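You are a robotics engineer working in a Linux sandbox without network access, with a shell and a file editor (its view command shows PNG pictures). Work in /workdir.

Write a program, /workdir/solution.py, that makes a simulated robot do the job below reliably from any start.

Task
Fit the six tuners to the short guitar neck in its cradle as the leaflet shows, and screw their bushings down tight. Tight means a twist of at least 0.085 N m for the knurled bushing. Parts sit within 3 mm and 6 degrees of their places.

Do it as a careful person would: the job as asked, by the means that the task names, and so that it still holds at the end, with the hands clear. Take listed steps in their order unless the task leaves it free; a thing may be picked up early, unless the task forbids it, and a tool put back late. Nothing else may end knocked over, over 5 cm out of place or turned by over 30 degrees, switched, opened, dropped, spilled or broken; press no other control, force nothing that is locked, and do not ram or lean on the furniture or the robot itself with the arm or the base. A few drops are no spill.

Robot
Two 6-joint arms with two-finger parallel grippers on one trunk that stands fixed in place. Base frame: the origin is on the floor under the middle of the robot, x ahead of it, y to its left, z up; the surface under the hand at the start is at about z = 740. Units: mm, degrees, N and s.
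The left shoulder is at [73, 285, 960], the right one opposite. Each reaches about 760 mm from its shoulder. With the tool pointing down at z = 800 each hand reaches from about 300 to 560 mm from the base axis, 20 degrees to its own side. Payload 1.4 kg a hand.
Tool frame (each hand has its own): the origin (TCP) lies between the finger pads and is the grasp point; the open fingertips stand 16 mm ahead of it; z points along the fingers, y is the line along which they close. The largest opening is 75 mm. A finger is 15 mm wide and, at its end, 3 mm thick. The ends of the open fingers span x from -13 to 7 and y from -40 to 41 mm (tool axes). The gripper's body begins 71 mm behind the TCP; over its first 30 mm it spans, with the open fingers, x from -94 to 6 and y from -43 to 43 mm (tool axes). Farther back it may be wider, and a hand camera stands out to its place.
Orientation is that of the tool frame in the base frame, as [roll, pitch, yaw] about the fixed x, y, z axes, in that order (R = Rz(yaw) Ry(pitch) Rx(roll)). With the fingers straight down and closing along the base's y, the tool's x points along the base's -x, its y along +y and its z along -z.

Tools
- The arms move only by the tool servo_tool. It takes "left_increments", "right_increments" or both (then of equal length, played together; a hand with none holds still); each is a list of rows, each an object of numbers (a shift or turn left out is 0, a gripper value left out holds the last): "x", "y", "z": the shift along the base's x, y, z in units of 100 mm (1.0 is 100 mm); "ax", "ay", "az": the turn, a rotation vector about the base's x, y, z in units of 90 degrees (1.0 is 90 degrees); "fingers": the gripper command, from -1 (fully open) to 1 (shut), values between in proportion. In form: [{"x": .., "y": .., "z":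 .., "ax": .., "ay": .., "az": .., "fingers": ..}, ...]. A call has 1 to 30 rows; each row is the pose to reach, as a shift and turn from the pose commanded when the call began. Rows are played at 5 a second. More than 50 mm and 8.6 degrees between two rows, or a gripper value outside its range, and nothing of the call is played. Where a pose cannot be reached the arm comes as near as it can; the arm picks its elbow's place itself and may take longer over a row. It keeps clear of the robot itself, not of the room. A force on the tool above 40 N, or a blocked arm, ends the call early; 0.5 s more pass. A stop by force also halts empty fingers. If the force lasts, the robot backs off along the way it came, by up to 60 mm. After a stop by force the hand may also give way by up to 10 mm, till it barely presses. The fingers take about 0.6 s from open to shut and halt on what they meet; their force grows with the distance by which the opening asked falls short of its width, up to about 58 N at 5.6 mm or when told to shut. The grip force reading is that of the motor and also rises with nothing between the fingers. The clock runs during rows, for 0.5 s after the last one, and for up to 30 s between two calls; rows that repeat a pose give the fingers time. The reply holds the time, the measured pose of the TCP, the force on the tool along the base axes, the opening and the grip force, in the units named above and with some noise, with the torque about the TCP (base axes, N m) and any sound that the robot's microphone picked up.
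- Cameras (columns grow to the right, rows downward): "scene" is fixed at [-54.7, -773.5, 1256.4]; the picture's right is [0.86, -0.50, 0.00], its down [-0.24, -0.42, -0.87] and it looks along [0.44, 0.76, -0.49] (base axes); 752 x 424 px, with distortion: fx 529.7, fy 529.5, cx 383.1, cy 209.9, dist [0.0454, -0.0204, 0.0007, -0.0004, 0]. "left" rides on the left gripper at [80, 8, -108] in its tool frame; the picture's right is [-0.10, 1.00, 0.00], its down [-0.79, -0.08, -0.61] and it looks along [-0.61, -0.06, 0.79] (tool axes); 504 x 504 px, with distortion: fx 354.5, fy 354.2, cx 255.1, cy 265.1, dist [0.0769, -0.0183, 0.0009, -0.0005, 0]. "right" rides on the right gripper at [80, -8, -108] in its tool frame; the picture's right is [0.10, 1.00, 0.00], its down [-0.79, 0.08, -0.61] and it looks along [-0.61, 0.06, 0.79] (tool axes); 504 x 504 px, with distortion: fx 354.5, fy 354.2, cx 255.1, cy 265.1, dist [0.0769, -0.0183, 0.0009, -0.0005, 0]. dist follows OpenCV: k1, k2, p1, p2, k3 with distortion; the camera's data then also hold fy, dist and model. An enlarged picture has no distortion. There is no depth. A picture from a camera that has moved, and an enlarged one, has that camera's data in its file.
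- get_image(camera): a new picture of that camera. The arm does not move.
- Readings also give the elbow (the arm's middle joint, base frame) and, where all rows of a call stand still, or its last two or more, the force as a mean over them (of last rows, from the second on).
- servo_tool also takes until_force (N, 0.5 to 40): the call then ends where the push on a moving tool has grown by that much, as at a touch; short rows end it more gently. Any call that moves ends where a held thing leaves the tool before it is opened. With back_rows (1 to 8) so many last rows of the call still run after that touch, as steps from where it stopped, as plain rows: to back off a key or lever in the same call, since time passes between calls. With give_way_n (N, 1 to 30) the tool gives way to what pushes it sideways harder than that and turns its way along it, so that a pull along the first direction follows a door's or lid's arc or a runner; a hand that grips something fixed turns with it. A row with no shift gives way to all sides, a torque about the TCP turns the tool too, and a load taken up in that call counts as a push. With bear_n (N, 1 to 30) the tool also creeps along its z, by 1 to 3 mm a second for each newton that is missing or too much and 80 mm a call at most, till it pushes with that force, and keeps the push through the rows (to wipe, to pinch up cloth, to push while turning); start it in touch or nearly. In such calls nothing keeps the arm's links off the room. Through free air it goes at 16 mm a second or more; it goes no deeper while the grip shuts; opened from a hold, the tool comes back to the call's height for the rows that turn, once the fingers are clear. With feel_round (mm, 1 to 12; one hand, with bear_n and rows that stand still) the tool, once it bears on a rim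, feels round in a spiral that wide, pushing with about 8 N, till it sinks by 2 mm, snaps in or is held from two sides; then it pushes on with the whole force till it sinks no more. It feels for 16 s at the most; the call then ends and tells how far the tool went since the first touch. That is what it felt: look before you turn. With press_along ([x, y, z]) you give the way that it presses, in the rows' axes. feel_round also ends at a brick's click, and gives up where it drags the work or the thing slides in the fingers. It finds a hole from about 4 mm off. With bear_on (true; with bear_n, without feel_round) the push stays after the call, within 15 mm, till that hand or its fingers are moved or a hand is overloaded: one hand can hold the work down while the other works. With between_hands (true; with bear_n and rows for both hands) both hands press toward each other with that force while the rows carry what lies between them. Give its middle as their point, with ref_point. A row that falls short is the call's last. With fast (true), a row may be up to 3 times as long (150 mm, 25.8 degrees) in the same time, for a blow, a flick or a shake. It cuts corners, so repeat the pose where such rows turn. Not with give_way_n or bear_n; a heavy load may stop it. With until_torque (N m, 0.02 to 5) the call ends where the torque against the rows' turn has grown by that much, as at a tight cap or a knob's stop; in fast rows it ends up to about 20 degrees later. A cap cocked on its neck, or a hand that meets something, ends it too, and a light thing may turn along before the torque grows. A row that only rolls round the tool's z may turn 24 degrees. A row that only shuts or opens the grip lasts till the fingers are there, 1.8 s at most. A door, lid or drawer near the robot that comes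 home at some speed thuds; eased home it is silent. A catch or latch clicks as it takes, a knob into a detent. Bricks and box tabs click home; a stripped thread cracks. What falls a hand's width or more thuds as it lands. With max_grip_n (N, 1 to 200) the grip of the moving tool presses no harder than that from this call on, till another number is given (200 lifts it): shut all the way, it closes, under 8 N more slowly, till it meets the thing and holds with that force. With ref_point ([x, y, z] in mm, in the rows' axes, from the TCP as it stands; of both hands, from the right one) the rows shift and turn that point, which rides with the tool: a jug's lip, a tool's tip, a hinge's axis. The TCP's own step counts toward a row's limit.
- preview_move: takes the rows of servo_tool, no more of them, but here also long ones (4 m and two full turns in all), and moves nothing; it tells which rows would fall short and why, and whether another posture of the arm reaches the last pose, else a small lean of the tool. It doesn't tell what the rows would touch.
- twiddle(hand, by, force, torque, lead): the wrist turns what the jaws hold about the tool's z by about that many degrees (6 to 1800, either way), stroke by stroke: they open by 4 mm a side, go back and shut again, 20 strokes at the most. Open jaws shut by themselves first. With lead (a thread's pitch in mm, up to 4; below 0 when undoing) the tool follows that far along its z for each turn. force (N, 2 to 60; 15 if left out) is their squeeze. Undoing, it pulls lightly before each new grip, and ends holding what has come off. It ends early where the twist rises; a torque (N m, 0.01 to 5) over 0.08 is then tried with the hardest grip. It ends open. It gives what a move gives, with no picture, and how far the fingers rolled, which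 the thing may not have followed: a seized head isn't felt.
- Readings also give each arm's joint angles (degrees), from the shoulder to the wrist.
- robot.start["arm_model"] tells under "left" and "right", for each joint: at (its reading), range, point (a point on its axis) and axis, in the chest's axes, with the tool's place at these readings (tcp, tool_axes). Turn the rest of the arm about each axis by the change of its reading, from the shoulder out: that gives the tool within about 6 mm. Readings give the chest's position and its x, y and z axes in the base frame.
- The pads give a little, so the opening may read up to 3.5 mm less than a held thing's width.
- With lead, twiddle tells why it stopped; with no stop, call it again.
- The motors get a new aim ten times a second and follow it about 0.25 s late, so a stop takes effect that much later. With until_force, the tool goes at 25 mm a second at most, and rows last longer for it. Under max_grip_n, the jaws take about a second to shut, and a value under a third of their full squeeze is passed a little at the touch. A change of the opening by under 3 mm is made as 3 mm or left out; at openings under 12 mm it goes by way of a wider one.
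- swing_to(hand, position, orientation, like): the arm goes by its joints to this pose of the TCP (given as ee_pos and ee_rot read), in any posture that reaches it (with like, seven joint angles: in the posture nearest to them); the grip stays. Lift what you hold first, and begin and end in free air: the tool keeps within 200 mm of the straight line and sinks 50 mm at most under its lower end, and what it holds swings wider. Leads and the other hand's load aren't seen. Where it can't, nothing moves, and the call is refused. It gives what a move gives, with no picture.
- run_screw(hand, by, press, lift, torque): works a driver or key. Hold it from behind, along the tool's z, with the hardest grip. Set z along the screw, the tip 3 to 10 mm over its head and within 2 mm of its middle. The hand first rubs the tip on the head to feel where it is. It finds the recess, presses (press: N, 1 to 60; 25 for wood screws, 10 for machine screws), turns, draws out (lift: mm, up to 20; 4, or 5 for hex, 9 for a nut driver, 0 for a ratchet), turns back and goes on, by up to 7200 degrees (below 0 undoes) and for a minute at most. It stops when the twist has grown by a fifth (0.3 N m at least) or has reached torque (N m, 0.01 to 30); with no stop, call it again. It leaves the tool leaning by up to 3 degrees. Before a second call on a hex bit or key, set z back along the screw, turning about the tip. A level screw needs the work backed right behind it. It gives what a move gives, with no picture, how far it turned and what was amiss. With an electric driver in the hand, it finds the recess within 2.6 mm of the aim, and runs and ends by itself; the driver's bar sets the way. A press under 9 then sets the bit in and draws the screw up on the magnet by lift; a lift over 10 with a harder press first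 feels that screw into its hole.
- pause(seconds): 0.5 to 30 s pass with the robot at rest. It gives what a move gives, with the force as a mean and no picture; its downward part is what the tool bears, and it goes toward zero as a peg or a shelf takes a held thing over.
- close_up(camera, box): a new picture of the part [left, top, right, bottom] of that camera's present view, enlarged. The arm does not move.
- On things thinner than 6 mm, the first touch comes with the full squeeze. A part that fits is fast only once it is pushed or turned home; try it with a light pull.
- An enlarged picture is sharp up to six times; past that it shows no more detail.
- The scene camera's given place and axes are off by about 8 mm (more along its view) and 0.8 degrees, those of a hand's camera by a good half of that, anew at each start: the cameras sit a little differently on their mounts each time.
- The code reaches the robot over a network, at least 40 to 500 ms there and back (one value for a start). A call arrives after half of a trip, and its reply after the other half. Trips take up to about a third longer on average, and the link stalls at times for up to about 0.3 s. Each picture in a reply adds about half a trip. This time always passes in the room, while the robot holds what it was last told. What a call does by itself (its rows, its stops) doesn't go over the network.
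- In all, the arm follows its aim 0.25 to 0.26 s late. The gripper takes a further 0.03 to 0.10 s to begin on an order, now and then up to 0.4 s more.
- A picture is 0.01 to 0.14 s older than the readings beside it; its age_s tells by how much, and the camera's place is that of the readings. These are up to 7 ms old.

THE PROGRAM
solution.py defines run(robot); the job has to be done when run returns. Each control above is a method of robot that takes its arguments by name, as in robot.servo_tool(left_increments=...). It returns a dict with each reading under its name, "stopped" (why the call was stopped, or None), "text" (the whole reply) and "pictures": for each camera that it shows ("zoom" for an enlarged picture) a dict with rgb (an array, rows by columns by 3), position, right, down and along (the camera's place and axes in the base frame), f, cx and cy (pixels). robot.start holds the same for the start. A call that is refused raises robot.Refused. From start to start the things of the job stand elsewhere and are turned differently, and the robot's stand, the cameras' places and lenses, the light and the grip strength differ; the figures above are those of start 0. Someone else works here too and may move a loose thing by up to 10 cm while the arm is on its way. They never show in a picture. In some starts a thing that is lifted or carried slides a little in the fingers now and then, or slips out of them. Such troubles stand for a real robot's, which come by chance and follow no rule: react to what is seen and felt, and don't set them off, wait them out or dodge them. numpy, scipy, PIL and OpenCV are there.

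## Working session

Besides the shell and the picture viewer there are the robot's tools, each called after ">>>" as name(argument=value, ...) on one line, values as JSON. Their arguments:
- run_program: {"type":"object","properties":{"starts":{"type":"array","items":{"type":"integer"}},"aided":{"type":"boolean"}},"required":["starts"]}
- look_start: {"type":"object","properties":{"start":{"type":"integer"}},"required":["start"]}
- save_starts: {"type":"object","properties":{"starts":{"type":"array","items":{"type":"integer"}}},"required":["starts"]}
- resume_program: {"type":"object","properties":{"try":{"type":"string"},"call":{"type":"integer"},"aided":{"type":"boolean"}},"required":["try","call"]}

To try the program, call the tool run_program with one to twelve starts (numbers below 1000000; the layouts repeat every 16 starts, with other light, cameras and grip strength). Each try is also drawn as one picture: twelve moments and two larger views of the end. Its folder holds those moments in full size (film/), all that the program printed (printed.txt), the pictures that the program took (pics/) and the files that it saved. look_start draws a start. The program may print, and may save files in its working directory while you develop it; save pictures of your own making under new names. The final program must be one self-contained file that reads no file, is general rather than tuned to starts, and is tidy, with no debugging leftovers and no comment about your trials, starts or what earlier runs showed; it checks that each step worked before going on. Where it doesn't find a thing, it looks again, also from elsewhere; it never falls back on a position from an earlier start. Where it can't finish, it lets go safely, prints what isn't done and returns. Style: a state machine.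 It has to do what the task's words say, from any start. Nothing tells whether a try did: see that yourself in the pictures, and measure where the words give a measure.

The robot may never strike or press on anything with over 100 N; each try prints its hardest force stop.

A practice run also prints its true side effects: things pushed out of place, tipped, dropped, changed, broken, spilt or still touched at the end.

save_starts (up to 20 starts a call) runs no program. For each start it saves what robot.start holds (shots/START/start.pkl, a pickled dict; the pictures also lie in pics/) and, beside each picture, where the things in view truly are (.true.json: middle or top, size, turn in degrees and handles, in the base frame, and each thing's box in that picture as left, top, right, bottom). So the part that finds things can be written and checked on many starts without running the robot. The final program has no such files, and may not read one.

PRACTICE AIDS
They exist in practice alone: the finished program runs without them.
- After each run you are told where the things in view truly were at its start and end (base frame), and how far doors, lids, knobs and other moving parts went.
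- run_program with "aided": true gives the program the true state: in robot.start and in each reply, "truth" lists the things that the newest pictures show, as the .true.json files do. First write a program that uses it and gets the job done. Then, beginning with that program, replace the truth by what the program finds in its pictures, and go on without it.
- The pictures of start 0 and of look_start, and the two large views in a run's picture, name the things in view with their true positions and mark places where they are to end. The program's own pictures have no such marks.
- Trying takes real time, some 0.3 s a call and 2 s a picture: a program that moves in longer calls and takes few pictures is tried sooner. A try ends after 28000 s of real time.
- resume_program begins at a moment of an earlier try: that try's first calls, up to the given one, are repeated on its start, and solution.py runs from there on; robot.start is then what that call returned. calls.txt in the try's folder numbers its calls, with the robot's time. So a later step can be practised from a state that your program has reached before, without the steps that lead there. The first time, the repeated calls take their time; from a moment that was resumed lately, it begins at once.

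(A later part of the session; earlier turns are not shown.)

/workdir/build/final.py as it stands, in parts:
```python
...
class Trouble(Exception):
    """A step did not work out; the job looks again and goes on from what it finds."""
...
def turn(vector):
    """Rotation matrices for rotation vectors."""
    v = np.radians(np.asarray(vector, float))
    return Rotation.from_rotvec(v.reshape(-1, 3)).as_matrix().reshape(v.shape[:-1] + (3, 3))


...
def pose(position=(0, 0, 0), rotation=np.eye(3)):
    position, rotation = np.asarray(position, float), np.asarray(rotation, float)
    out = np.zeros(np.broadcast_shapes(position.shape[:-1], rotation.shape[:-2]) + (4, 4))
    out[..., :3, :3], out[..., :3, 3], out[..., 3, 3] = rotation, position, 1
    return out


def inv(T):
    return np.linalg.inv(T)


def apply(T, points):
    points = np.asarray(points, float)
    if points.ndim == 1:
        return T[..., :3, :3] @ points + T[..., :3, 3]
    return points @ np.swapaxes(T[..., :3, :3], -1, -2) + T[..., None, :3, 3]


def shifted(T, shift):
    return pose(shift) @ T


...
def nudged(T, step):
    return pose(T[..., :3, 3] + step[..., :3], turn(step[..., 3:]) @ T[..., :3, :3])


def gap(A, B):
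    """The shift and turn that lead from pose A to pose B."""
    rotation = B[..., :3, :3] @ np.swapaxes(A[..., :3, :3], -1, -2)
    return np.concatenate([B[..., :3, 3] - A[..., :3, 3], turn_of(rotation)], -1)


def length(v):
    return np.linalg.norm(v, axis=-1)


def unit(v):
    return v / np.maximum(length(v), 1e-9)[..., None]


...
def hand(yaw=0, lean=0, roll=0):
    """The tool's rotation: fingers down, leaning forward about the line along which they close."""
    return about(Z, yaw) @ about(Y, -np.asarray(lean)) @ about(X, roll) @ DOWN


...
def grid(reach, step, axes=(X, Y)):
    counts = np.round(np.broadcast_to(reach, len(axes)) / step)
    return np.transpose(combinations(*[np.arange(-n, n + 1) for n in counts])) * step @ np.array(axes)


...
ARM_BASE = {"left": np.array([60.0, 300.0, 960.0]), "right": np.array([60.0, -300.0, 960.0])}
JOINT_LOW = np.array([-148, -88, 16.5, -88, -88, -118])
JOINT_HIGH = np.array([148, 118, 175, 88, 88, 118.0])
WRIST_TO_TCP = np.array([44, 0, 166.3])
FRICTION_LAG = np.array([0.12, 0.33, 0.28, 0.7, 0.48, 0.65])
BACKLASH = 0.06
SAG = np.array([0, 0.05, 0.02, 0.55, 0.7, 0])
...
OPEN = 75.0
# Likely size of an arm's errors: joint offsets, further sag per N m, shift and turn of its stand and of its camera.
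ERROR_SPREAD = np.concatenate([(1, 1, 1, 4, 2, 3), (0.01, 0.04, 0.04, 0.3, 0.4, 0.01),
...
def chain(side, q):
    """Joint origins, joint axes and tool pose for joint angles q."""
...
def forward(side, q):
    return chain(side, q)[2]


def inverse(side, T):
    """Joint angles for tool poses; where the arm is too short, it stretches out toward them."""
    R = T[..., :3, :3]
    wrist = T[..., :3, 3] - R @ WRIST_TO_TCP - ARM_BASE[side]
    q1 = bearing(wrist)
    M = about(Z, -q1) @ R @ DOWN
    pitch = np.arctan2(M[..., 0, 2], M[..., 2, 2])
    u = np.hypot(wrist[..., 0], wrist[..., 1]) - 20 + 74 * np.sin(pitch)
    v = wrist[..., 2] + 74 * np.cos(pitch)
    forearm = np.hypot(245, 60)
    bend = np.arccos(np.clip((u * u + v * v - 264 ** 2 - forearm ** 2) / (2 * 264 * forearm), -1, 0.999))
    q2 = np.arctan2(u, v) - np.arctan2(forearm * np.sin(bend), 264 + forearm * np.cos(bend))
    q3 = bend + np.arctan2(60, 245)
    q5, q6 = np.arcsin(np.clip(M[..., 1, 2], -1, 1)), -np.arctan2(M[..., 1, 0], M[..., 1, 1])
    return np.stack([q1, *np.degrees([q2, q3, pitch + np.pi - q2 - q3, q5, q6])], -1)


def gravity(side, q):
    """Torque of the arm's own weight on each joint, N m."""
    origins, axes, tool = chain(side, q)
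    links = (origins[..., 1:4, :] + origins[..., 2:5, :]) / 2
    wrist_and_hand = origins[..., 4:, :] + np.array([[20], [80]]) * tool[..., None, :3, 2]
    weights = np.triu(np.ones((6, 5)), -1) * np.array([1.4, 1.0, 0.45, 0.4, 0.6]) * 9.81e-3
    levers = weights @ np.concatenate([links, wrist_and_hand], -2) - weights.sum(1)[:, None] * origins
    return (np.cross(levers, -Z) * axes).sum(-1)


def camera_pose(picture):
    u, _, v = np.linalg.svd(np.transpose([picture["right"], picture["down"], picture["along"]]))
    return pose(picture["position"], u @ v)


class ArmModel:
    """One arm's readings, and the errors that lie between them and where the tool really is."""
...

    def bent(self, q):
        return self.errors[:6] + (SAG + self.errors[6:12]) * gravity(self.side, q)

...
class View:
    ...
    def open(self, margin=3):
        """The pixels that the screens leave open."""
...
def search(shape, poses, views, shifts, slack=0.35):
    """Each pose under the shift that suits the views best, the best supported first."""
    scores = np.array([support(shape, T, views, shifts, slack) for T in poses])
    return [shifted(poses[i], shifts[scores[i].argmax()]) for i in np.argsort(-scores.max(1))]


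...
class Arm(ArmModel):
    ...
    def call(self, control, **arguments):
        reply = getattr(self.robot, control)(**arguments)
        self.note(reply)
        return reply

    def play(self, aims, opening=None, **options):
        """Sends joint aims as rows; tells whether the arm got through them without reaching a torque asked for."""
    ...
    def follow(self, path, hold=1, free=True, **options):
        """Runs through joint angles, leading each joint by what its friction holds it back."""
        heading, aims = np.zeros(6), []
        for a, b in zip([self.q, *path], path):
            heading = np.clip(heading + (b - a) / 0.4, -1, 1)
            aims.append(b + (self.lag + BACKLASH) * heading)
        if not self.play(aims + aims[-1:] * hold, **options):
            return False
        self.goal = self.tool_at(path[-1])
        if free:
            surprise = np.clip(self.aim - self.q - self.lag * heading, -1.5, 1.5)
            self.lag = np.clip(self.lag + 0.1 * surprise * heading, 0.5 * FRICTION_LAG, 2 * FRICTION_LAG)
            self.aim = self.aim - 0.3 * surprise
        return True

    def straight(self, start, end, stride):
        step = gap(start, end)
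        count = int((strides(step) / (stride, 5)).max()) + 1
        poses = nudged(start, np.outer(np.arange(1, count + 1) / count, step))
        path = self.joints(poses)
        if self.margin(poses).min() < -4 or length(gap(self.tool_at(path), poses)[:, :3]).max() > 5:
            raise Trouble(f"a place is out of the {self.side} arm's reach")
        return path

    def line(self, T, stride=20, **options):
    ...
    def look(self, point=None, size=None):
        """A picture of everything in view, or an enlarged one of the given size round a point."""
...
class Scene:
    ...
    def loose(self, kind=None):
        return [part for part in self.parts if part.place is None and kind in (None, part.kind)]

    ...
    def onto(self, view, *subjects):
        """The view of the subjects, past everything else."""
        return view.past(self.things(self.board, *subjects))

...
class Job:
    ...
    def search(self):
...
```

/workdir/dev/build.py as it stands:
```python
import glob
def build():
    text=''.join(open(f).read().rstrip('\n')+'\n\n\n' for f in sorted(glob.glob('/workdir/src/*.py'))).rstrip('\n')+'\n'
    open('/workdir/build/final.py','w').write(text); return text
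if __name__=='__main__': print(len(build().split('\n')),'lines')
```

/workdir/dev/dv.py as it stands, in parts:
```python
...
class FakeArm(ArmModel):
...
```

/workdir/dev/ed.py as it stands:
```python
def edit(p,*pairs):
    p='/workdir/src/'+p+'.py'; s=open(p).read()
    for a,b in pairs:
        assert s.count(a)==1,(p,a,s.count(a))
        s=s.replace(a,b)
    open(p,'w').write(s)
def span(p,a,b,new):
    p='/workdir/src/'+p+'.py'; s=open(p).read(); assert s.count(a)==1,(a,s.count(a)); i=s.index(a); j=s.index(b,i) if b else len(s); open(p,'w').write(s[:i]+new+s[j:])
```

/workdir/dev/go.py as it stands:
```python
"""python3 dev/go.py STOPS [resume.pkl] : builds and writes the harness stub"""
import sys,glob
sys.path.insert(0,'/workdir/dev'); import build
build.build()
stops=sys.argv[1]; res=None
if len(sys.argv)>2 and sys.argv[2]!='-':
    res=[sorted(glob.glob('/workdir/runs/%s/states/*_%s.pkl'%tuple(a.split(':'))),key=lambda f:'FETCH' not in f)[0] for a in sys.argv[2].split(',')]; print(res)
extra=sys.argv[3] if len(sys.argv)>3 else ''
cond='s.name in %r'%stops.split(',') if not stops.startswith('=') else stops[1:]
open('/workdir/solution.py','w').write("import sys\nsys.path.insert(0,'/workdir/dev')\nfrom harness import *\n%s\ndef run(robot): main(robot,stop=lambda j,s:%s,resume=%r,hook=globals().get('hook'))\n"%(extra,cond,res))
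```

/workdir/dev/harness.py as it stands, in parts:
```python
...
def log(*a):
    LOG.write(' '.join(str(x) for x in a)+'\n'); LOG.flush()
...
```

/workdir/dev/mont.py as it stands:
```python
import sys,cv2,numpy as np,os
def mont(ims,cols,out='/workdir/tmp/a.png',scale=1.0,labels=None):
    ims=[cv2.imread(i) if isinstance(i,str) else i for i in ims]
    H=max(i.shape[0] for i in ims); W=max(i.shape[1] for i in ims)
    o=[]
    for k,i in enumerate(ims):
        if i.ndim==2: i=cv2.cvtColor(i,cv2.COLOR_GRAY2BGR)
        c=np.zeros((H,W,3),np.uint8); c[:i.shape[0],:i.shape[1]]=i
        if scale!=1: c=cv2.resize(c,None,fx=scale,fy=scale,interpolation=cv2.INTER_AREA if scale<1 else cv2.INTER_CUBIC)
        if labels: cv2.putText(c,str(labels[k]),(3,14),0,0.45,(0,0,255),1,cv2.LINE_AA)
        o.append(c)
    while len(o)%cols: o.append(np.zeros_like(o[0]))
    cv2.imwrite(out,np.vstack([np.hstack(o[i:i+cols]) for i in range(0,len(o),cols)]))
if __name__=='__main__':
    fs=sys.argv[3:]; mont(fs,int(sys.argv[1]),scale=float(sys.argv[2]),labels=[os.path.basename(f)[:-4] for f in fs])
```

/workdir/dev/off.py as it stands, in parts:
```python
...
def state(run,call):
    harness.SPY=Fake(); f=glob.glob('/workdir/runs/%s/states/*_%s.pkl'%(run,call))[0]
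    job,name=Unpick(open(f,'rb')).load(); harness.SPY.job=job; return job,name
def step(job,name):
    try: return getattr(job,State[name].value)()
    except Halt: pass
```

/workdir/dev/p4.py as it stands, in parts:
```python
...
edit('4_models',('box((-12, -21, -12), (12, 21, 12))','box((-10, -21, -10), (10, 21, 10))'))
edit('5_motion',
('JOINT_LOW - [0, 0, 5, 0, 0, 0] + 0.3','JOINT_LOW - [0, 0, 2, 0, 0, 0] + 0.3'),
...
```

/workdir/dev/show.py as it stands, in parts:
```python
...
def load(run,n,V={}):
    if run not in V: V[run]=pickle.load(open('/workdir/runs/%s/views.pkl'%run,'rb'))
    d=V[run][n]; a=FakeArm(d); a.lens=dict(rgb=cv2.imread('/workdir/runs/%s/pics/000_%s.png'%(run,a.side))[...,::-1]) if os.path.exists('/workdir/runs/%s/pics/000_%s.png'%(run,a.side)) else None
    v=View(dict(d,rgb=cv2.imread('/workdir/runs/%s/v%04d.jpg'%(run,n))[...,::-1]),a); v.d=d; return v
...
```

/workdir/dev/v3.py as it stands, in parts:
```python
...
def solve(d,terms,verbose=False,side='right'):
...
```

```bash
cd /workdir; rm -rf tmp/src_052; cp -r src tmp/src_052; cd dev; cat > /tmp/e.py <<'EOF'
from ed import *
edit('2_arm',
('''WRIST_TO_TCP = np''','''STRAIGHT, FOLDING = np.degrees(np.arctan2(60, 245)), np.array([0, -0.5, 1, -0.5, 0, 0])
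WRIST_TO_TCP = np'''),
('''# Likely size of an arm's errors: joint offsets, further sag per N m, shift and turn of its stand and of its camera.''',
 '''# Likely size of an arm's errors: joint offsets, further sag per N m, shift of its tool, turn of its stand,
# shift and turn of its camera.'''),
('''    q3 = bend + np.arctan2(60, 245)
''','''    q3 = bend + np.radians(STRAIGHT)
'''),
('''def gravity(side, q):
    """Torque of the arm's own weight on each joint, N m."""
    origins, axes, tool = chain(side, q)
''','''def gravity(origins, axes, tool):
    """Torque of the arm's own weight on each joint, N m."""
'''),
('''def camera_pose(picture):''','''def joint_step(origins, axes, tool, shift):
    """The turns of the joints that would shift the tool, were its motion linear in them."""
    motion = np.concatenate([np.cross(axes, tool[..., None, :3, 3] - origins), 1000 * axes], -1)
    damped = motion @ np.swapaxes(motion, -1, -2) + 100 * np.eye(6)
    return np.degrees(np.linalg.solve(damped, motion[..., :3] @ shift[:, None])[..., 0])


def camera_pose(picture):'''))
span('2_arm','    def bent(self, q):',None,'''    def real(self, q):
        """The angles at which the joints really stand for readings q."""
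        links = chain(self.side, q)
        return q + self.errors[:6] + (SAG + self.errors[6:12]) * gravity(*links) + joint_step(*links, self.errors[12:15])

    def stand(self):
        return pose(ARM_BASE[self.side], turn(self.errors[15:18])) @ pose(-ARM_BASE[self.side])

    def tool_at(self, q, slack=0):
        return self.stand() @ forward(self.side, self.real(q) - BACKLASH * slack)

    def tool(self):
        return self.tool_at(self.q, self.slack)

    def mount(self):
        return nudged(self.given_mount, self.errors[18:])

    def joints(self, T):
        """The joint readings at which the tool really has the given poses, or comes nearest to them.

        The elbow's error grows in inverse proportion to its bend, which makes a quadratic equation for the bend."""
        real = inverse(self.side, inv(self.stand()) @ T)
        q = inverse(self.side, shifted(inv(self.stand()) @ T, -self.errors[12:15])) - self.errors[:6]
        for _ in range(2):
            error = self.real(q) - q
            half, pull = (real[..., 2:3] - STRAIGHT) / 2, error[..., 2:3] * (q[..., 2:3] - STRAIGHT)
            bend = np.sqrt(np.maximum(half ** 2, pull)) + np.sqrt(np.maximum(half ** 2 - pull, 0))
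            q = real - error + (bend + error[..., 2:3] - 2 * half) * FOLDING
        return q

    def margin(self, T):
        """How far the joints stay from their limits at the given poses; below zero where out of reach."""
        q = self.joints(T)
        q = np.array([q, self.real(q)])
        short = length((self.stand() @ forward(self.side, q[1]) - T)[..., :3, 3])
        return np.minimum(np.minimum(q - JOINT_LOW, JOINT_HIGH - q).min((0, -1)), np.where(short > 1.5, -short, np.inf))
''')
edit('5_motion',
('''        for a, b in zip([self.q, *path], path):
            heading = np.clip(heading + (b - a) / 0.4, -1, 1)
            aims.append(b + (self.lag + BACKLASH) * heading)
''','''        for q, step in zip(path, np.diff(self.real(np.array([self.q, *path])), axis=0)):
            heading = np.clip(heading + step / 0.4, -1, 1)
            aims.append(q + (self.lag + BACKLASH) * heading)
'''),
('''        path = self.joints(poses)
        if self.margin(poses).min() < -4 or length(gap(self.tool_at(path), poses)[:, :3]).max() > 5:
            raise Trouble(f"a place is out of the {self.side} arm's reach")
        return path
''','''        if self.margin(poses).min() < -4.5:
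            raise Trouble(f"a place is out of the {self.side} arm's reach")
        return self.joints(poses)
'''))
EOF
cp /tmp/e.py e_tmp.py; python3 e_tmp.py; python3 build.py; cat > a4.py <<'EOF'
from dv import *
D=pickle.load(open('/workdir/tmp/cal047.pkl','rb'))
rng=np.random.default_rng(0)
for run in('047_start13','047_start5','047_start4','047_start1'):
    a=FakeArm(dict(side='right',errors=D[run]['errors']['right'],mount=None,q=0,slack=0,width=0))
    q=rng.uniform([-60,0,20,-85,-60,-110],[80,100,150,85,60,110],(20000,6)); T=a.tool_at(q); q=q[(T[:,2,3]>740)&(T[:,2,3]<1100)&(T[:,2,2]<-.4)]; T=a.tool_at(q)
    t=time.time(); j=a.joints(T); t=time.time()-t; e=gap(a.tool_at(j),T); p,r=length(e[:,:3]),length(e[:,3:])
    print(run,a.errors[12:15],len(q),'%.3fs'%t)
    for lo,hi in((20,28),(28,35),(35,45),(45,60),(60,90),(90,120),(120,150)):
        k=(q[:,2]>lo)&(q[:,2]<hi); print('  ',lo,hi,'pos',np.percentile(p[k],[50,95,100]),'rot',np.percentile(r[k],[50,95,100]))
EOF
python3 a4.py
```

```text
2220 lines
047_start13 [-14.45  -0.18  -1.71] 4556 0.024s
   20 28 pos [0.35 1.36 1.63] rot [0.   0.01 0.01]
   28 35 pos [0.27 0.67 0.71] rot [0.   0.01 0.01]
   35 45 pos [0.01 0.23 0.71] rot [0.   0.   0.01]
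   45 60 pos [0.   0.01 0.01] rot [0. 0. 0.]
   60 90 pos [0.   0.01 0.01] rot [0. 0. 0.]
   90 120 pos [0.   0.01 0.02] rot [0. 0. 0.]
   120 150 pos [0.   0.01 0.03] rot [0.   0.   0.01]
047_start5 [24.87 -3.32 -6.42] 4972 0.028s
   20 28 pos [0.01 0.08 0.19] rot [0. 0. 0.]
   28 35 pos [0.03 0.13 0.14] rot [0. 0. 0.]
   35 45 pos [0.02 0.06 0.14] rot [0. 0. 0.]
   45 60 pos [0.01 0.01 0.03] rot [0.   0.   0.01]
   60 90 pos [0.01 0.01 0.04] rot [0.   0.   0.01]
   90 120 pos [0.01 0.02 0.04] rot [0.   0.   0.01]
   120 150 pos [0.01 0.04 0.21] rot [0.   0.01 0.06]
047_start4 [-19.96   1.75  -1.62] 4548 0.026s
   20 28 pos [0.26 1.01 1.71] rot [0.   0.01 0.01]
   28 35 pos [0.32 0.78 1.01] rot [0.   0.01 0.01]
   35 45 pos [0.12 0.94 1.06] rot [0.   0.01 0.01]
   45 60 pos [0.01 0.06 0.1 ] rot [0. 0. 0.]
   60 90 pos [0.01 0.01 0.01] rot [0. 0. 0.]
   90 120 pos [0.01 0.01 0.02] rot [0.   0.   0.01]
   120 150 pos [0.01 0.02 0.08] rot [0.   0.   0.03]
047_start1 [-1.97  0.43 -1.89] 4737 0.024s
   20 28 pos [0.01 0.37 0.56] rot [0.   0.01 0.01]
   28 35 pos [0. 0. 0.] rot [0. 0. 0.]
   35 45 pos [0. 0. 0.] rot [0. 0. 0.]
   45 60 pos [0. 0. 0.] rot [0. 0. 0.]
   60 90 pos [0. 0. 0.] rot [0. 0. 0.]
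   90 120 pos [0. 0. 0.] rot [0. 0. 0.]
   120 150 pos [0. 0. 0.] rot [0. 0. 0.]
```

```bash
cd /workdir; cat > tmp/x.txt <<'EOF'
import harness
harness.VERBOSE=2
def hook(j,s):
    j.troubles=0; arm=j.right; thing=j.scene.loose(BUSHINGS)[0]; thing.pose=pose([757,-301.7,737])
    def free(tag):
        v=arm.look(thing.middle,110); v=j.scene.onto(v,thing)
        sight=unit(thing.middle-v.eye)
        T=search(BUSHING,[shifted(thing.pose,k*sight) for k in range(-20,21,2)],[v],grid(12,.5,v.camera[:3,:2].T),.5)[0]
        f=fit(BUSHING,T,[v],(9,9,9,1,1,1),(1,.7,.5,.4,.3))
        log(tag,"v%d"%v.n,"q",arm.q,"read",harness.SPY.last["right_joint angles"],"sup %.2f"%f.support,"pos",f.pose[:3,3],"head in tool",apply(inv(v.tool)@f.pose,HEAD),"F",arm.force)
    log(harness.SPY.start.get("arm_model"))
    T=pose([728,-301.7,790],hand(0,50)); j.go(arm,T,25); free("hover")
    q=arm.joints(T); log(q,arm.margin(T))
    for k in (30,24,20,17,15):
        q=q+(k-q[2])*FOLDING; arm.play([q]*3); arm.call("pause",seconds=5); free("q3=%d"%k)
    for d in (1,1,1,2,2,0,0):
        r=arm.call("servo_tool",right_increments=[dict(x=d/100)]*4); log(r["text"][:300]); arm.call("pause",seconds=5); free("beyond %d"%d)
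    j.troubles=1
EOF
python3 dev/go.py '=s.name in("FINISH","SCREW","LAY_NECK") or j.troubles>0' 047_start13:517 "$(cat tmp/x.txt)"
```

```text
['/workdir/runs/047_start13/states/FETCH_517.pkl']
```

>>> resume_program(try="047_start13", call=517, aided=true)

```text
start 13: the program ran to its end; ended at 1004 s after 38 calls; force stops 0; side effects: none; picture: runs/053_start13/film.png
truly, at the start (base frame, mm): short guitar neck middle [566.0, 180.0, 753.0], turned -97.0 degrees; sealed tuner middle [367.0, -169.0, 769.0], turned 37.0 degrees; sealed tuner middle [708.0, -308.0, 760.0], turned 125.0 degrees; sealed tuner middle [437.0, -260.0, 769.0], turned 180.0 degrees; sealed tuner middle [498.0, -284.0, 769.0], turned 72.0 degrees; sealed tuner middle [328.0, -80.0, 760.0], turned 35.0 degrees; sealed tuner middle [631.0, -204.0, 760.0], turned -63.0 degrees; knurled bushing middle [759.0, -302.0, 746.0], turned -97.0 degrees; knurled bushing middle [293.0, -283.0, 746.0], turned -34.0 degrees; knurled bushing middle [492.0, -236.0, 755.0], turned -32.0 degrees; knurled bushing middle [456.0, -154.0, 746.0], turned -42.0 degrees; knurled bushing middle [517.0, -144.0, 746.0], turned -85.0 degrees; knurled bushing middle [606.0, -253.0, 746.0], turned -61.0 degrees; neck cradle middle [417.0, 170.0, 765.0], turned -90.0 degrees; red plug middle [519.0, -600.0, 746.0], turned 90.0 degrees; red patch lead middle [539.0, -517.0, 743.0]
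truly, at the end (base frame, mm): short guitar neck middle [416.0, 163.0, 790.0], turned -90.0 degrees; sealed tuner middle [378.0, -55.0, 785.0], turned 90.0 degrees; sealed tuner middle [456.0, -54.0, 785.0], turned -90.0 degrees; sealed tuner middle [378.0, -96.0, 785.0], turned 90.0 degrees; sealed tuner middle [378.0, -13.0, 785.0], turned 91.0 degrees; sealed tuner middle [456.0, -96.0, 785.0], turned -90.0 degrees; sealed tuner middle [456.0, -13.0, 785.0], turned -91.0 degrees; knurled bushing middle [759.0, -302.0, 746.0], turned -97.0 degrees; knurled bushing middle [393.0, -55.0, 798.0], turned -77.0 degrees; knurled bushing middle [393.0, -96.0, 798.0], turned -75.0 degrees; knurled bushing middle [441.0, -54.0, 798.0], turned -27.0 degrees; knurled bushing middle [441.0, -12.0, 798.0], turned -72.0 degrees; knurled bushing middle [441.0, -96.0, 798.0], turned -1.0 degrees; yellow patch lead middle [703.0, -516.0, 743.0]; blue patch lead middle [621.0, -516.0, 743.0]; tuner leaflet middle [784.0, -10.0, 873.0], turned -94.0 degrees
[555 t=1004 real=81 pics=13]
```

```bash
cd /workdir; cut -c1-400 runs/053*/log.txt
```

```text
resume /workdir/runs/047_start13/states/FETCH_517.pkl 2.3236973278556707
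{'left': {'at': [34.43, 21.71, 0.0, 82.33, 75.6, 89.62, 33.8], 'range': [[-148.0, 173.0], [-88.0, 118.0], [0.0, 0.0], [2.0, 175.0], [-88.0, 88.0], [2.0, 178.0], [-118.0, 118.0]], 'point': [[60.0, 300.0, -40.9], [76.5, 288.7, 0.0], [76.5, 288.7, 0.0], [157.0, 233.5, 245.3], [365.1, 90.8, 244.0], [398.1, 68.3, 170.3], [365.5, 90.3, 134.7]], 'axis': [[0.0, 0.0, -1.0], [0.5654, 0.8248, 0.0], [0.0, 0.0
hover v0 q [-0.17 78.8  31.56 22.41 -0.95 -3.67] read [-0.2, 78.7, 0.0, 31.7, 22.3, 88.9, -3.6] sup 0.89 pos [ 757.04 -301.55  736.63] head in tool [16.45 -0.35 54.97] F [-0.76 -0.17  1.92]
[-0.1  78.71 32.29 21.92 -0.8  -3.64] -2.9885031611261637
q3=30 v1 q [-0.13 80.13 28.85 23.8  -0.89 -3.68] read [-0.1, 79.9, 0.0, 29.3, 23.6, 89.0, -3.6] sup 0.90 pos [ 757.4  -302.01  737.33] head in tool [15.9  -0.93 54.62] F [-0.91 -0.22  1.15]
q3=24 v2 q [-0.17 82.9  24.28 26.41 -0.91 -3.68] read [-0.2, 82.6, 0.0, 24.9, 26.2, 89.0, -3.6] sup 0.88 pos [ 757.37 -302.57  738.39] head in tool [ 6.24 -1.12 52.91] F [ 4.57 -0.02 -1.04]
q3=20 v3 q [-0.15 85.27 19.84 28.43 -0.9  -3.69] read [-0.2, 85.0, 0.0, 20.4, 28.2, 89.0, -3.6] sup 0.88 pos [ 758.1  -302.59  738.7 ] head in tool [ 3.22 -1.29 53.49] F [ 3.97 -0.17 -1.68]
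q3=17 v4 q [-0.12 86.47 16.32 29.33 -0.89 -3.7 ] read [-0.1, 85.5, 0.0, 18.3, 28.3, 89.0, -3.6] sup 0.90 pos [ 768.71 -302.68  737.36] head in tool [17.55 -1.5  53.35] F [-3.05 -0.14  1.49]
q3=15 v5 q [-0.12 86.61 16.32 29.32 -0.87 -3.7 ] read [-0.1, 85.8, 0.0, 18.0, 28.5, 89.0, -3.6] sup 0.90 pos [ 766.98 -302.91  737.22] head in tool [17.11 -1.7  51.4 ] F [-2.94  0.    1.63]
clock: 947.4
left_ee_pos: [228.1, 494.2, 995.0]
left_ee_rot: [-179.9, 0.2, -136.1]
left_wrist_force: [0.6, -0.3, 0.6]
left_mean force: [0.11, -0.04, 0.2]
left_wrist_torque: [0.0, -0.02, -0.01]
left_gripper_width: 66.0
left_grip_force: 0.0
left_joint angles: [-48.4, 6.1, 0.0, 94.7, 79.0, 89.9, -4.6]

beyond 1 v6 q [-0.15 86.59 16.32 29.3  -0.87 -3.7 ] read [-0.2, 86.6, 0.0, 16.2, 29.4, 89.0, -3.6] sup 0.90 pos [ 755.14 -303.15  736.2 ] head in tool [24.79 -1.69 42.87] F [-1.53 -0.03  1.3 ]
clock: 955.9
left_ee_pos: [228.1, 494.2, 995.0]
left_ee_rot: [-179.9, 0.2, -136.1]
left_wrist_force: [-0.5, 0.8, 0.1]
left_mean force: [-0.06, -0.01, 0.14]
left_wrist_torque: [-0.04, 0.03, 0.03]
left_gripper_width: 66.0
left_grip_force: 0.0
left_joint angles: [-48.4, 6.1, 0.0, 94.7, 79.0, 89.9, -4.6
beyond 1 v7 q [-0.15 86.63 16.32 29.29 -0.87 -3.71] read [-0.2, 86.7, 0.0, 16.1, 29.4, 89.0, -3.6] sup 0.90 pos [ 755.11 -303.18  736.37] head in tool [24.49 -1.72 42.64] F [-1.01  0.01  1.06]
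   [541] right hand out of reach, approached as far as the arm can: row 1 (row 1: the arm is stretched; short by 3.0 mm and 0.0 degrees)
clock: 964.0
left_ee_pos: [228.1, 494.2, 995.0]
left_ee_rot: [-179.9, 0.2, -136.1]
left_wrist_force: [0.3, -0.1, -0.3]
left_wrist_torque: [-0.01, 0.03, 0.0]
left_gripper_width: 66.0
left_grip_force: 0.0
left_joint angles: [-48.4, 6.1, 0.0, 94.7, 79.0, 89.9, -4.6]
left_elbow: [92.0, 336.1, 1222.1]
ri
beyond 1 v8 q [-0.16 86.65 16.32 29.3  -0.87 -3.72] read [-0.2, 86.7, 0.0, 16.1, 29.5, 89.0, -3.6] sup 0.90 pos [ 755.45 -303.31  737.28] head in tool [24.09 -1.77 42.28] F [-0.53  0.19  0.73]
clock: 972.7
left_ee_pos: [228.1, 494.2, 995.0]
left_ee_rot: [-179.9, 0.2, -136.1]
left_wrist_force: [0.2, 0.3, -0.1]
left_mean force: [0.0, -0.1, -0.05]
left_wrist_torque: [0.0, 0.03, 0.0]
left_gripper_width: 66.0
left_grip_force: 0.1
left_joint angles: [-48.4, 6.1, 0.0, 94.7, 79.0, 89.9, -4.6]
lef
beyond 2 v9 q [-0.17 86.69 16.32 29.31 -0.87 -3.71] read [-0.2, 86.8, 0.0, 16.1, 29.5, 89.0, -3.6] sup 0.89 pos [ 755.49 -303.36  737.05] head in tool [23.52 -1.76 42.3 ] F [-0.32  0.03  0.68]
   [547] right hand out of reach, approached as far as the arm can: row 1 (row 1: the arm is stretched; short by 4.0 mm and 0.0 degrees)
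clock: 980.7
left_ee_pos: [228.1, 494.2, 995.0]
left_ee_rot: [-179.9, 0.2, -136.1]
left_wrist_force: [0.0, 0.3, -0.3]
left_wrist_torque: [0.02, -0.01, -0.02]
left_gripper_width: 66.0
left_grip_force: 0.1
left_joint angles: [-48.4, 6.1, 0.0, 94.7, 79.0, 89.9, -4.6]
left_elbow: [92.0, 336.1, 1222.1]
r
beyond 2 v10 q [-0.17 86.71 16.32 29.33 -0.87 -3.72] read [-0.2, 86.8, 0.0, 16.1, 29.5, 89.0, -3.6] sup 0.90 pos [ 755.32 -303.41  737.24] head in tool [23.18 -1.8  41.95] F [-0.37  0.07  0.58]
clock: 989.5
left_ee_pos: [228.1, 494.2, 995.0]
left_ee_rot: [-179.9, 0.2, -136.2]
left_wrist_force: [0.9, 0.2, 0.8]
left_mean force: [-0.07, -0.06, 0.2]
left_wrist_torque: [0.02, 0.01, -0.02]
left_gripper_width: 66.0
left_grip_force: 0.2
left_joint angles: [-48.4, 6.1, 0.0, 94.7, 79.0, 89.9, -4.6]

beyond 0 v11 q [-0.16 86.73 16.32 29.35 -0.86 -3.72] read [-0.2, 86.8, 0.0, 16.1, 29.5, 89.0, -3.6] sup 0.90 pos [ 755.38 -303.41  737.22] head in tool [22.74 -1.8  41.95] F [-0.24 -0.05  0.47]
clock: 998.0
left_ee_pos: [228.1, 494.2, 995.0]
left_ee_rot: [-179.9, 0.2, -136.2]
left_wrist_force: [0.2, -0.3, -0.2]
left_mean force: [-0.01, -0.03, -0.05]
left_wrist_torque: [-0.03, -0.02, 0.0]
left_gripper_width: 66.0
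left_grip_force: 0.0
left_joint angles: [-48.4, 6.1, 0.0, 94.7, 79.0, 89.9, -4
beyond 0 v12 q [-0.15 86.73 16.32 29.38 -0.87 -3.74] read [-0.2, 86.8, 0.0, 16.1, 29.6, 89.0, -3.7] sup 0.90 pos [ 755.52 -303.3   737.44] head in tool [22.41 -1.79 41.93] F [-0.18  0.06  0.22]
== FETCH [555 t=1004 real=81 pics=13]
END [555 t=1004 real=81 pics=13]
```

```bash
cd /workdir
cd dev; cat > a5.py <<'EOF'
from off import *
for run,call in(('047_start4',298),('047_start11',530),('047_start8',229),('047_start13',517)):
    j,n=state(run,call); t=time.time()
    try: print(run,n,step(j,n),time.time()-t,len(harness.SPY.rows))
    except Trouble as e: print(run,e,time.time()-t)
EOF
python3 a5.py; cd ..; python3 dev/go.py '=s.name=="FINISH" or j.troubles>8' - ''
```

```text
047_start4 FETCH None 7.38998818397522 2
047_start11 RECOVER State.INSPECT 0.01880478858947754 1
047_start8 FETCH None 0.6458582878112793 1
047_start13 there is no way to take a bushing 5.098870515823364
```

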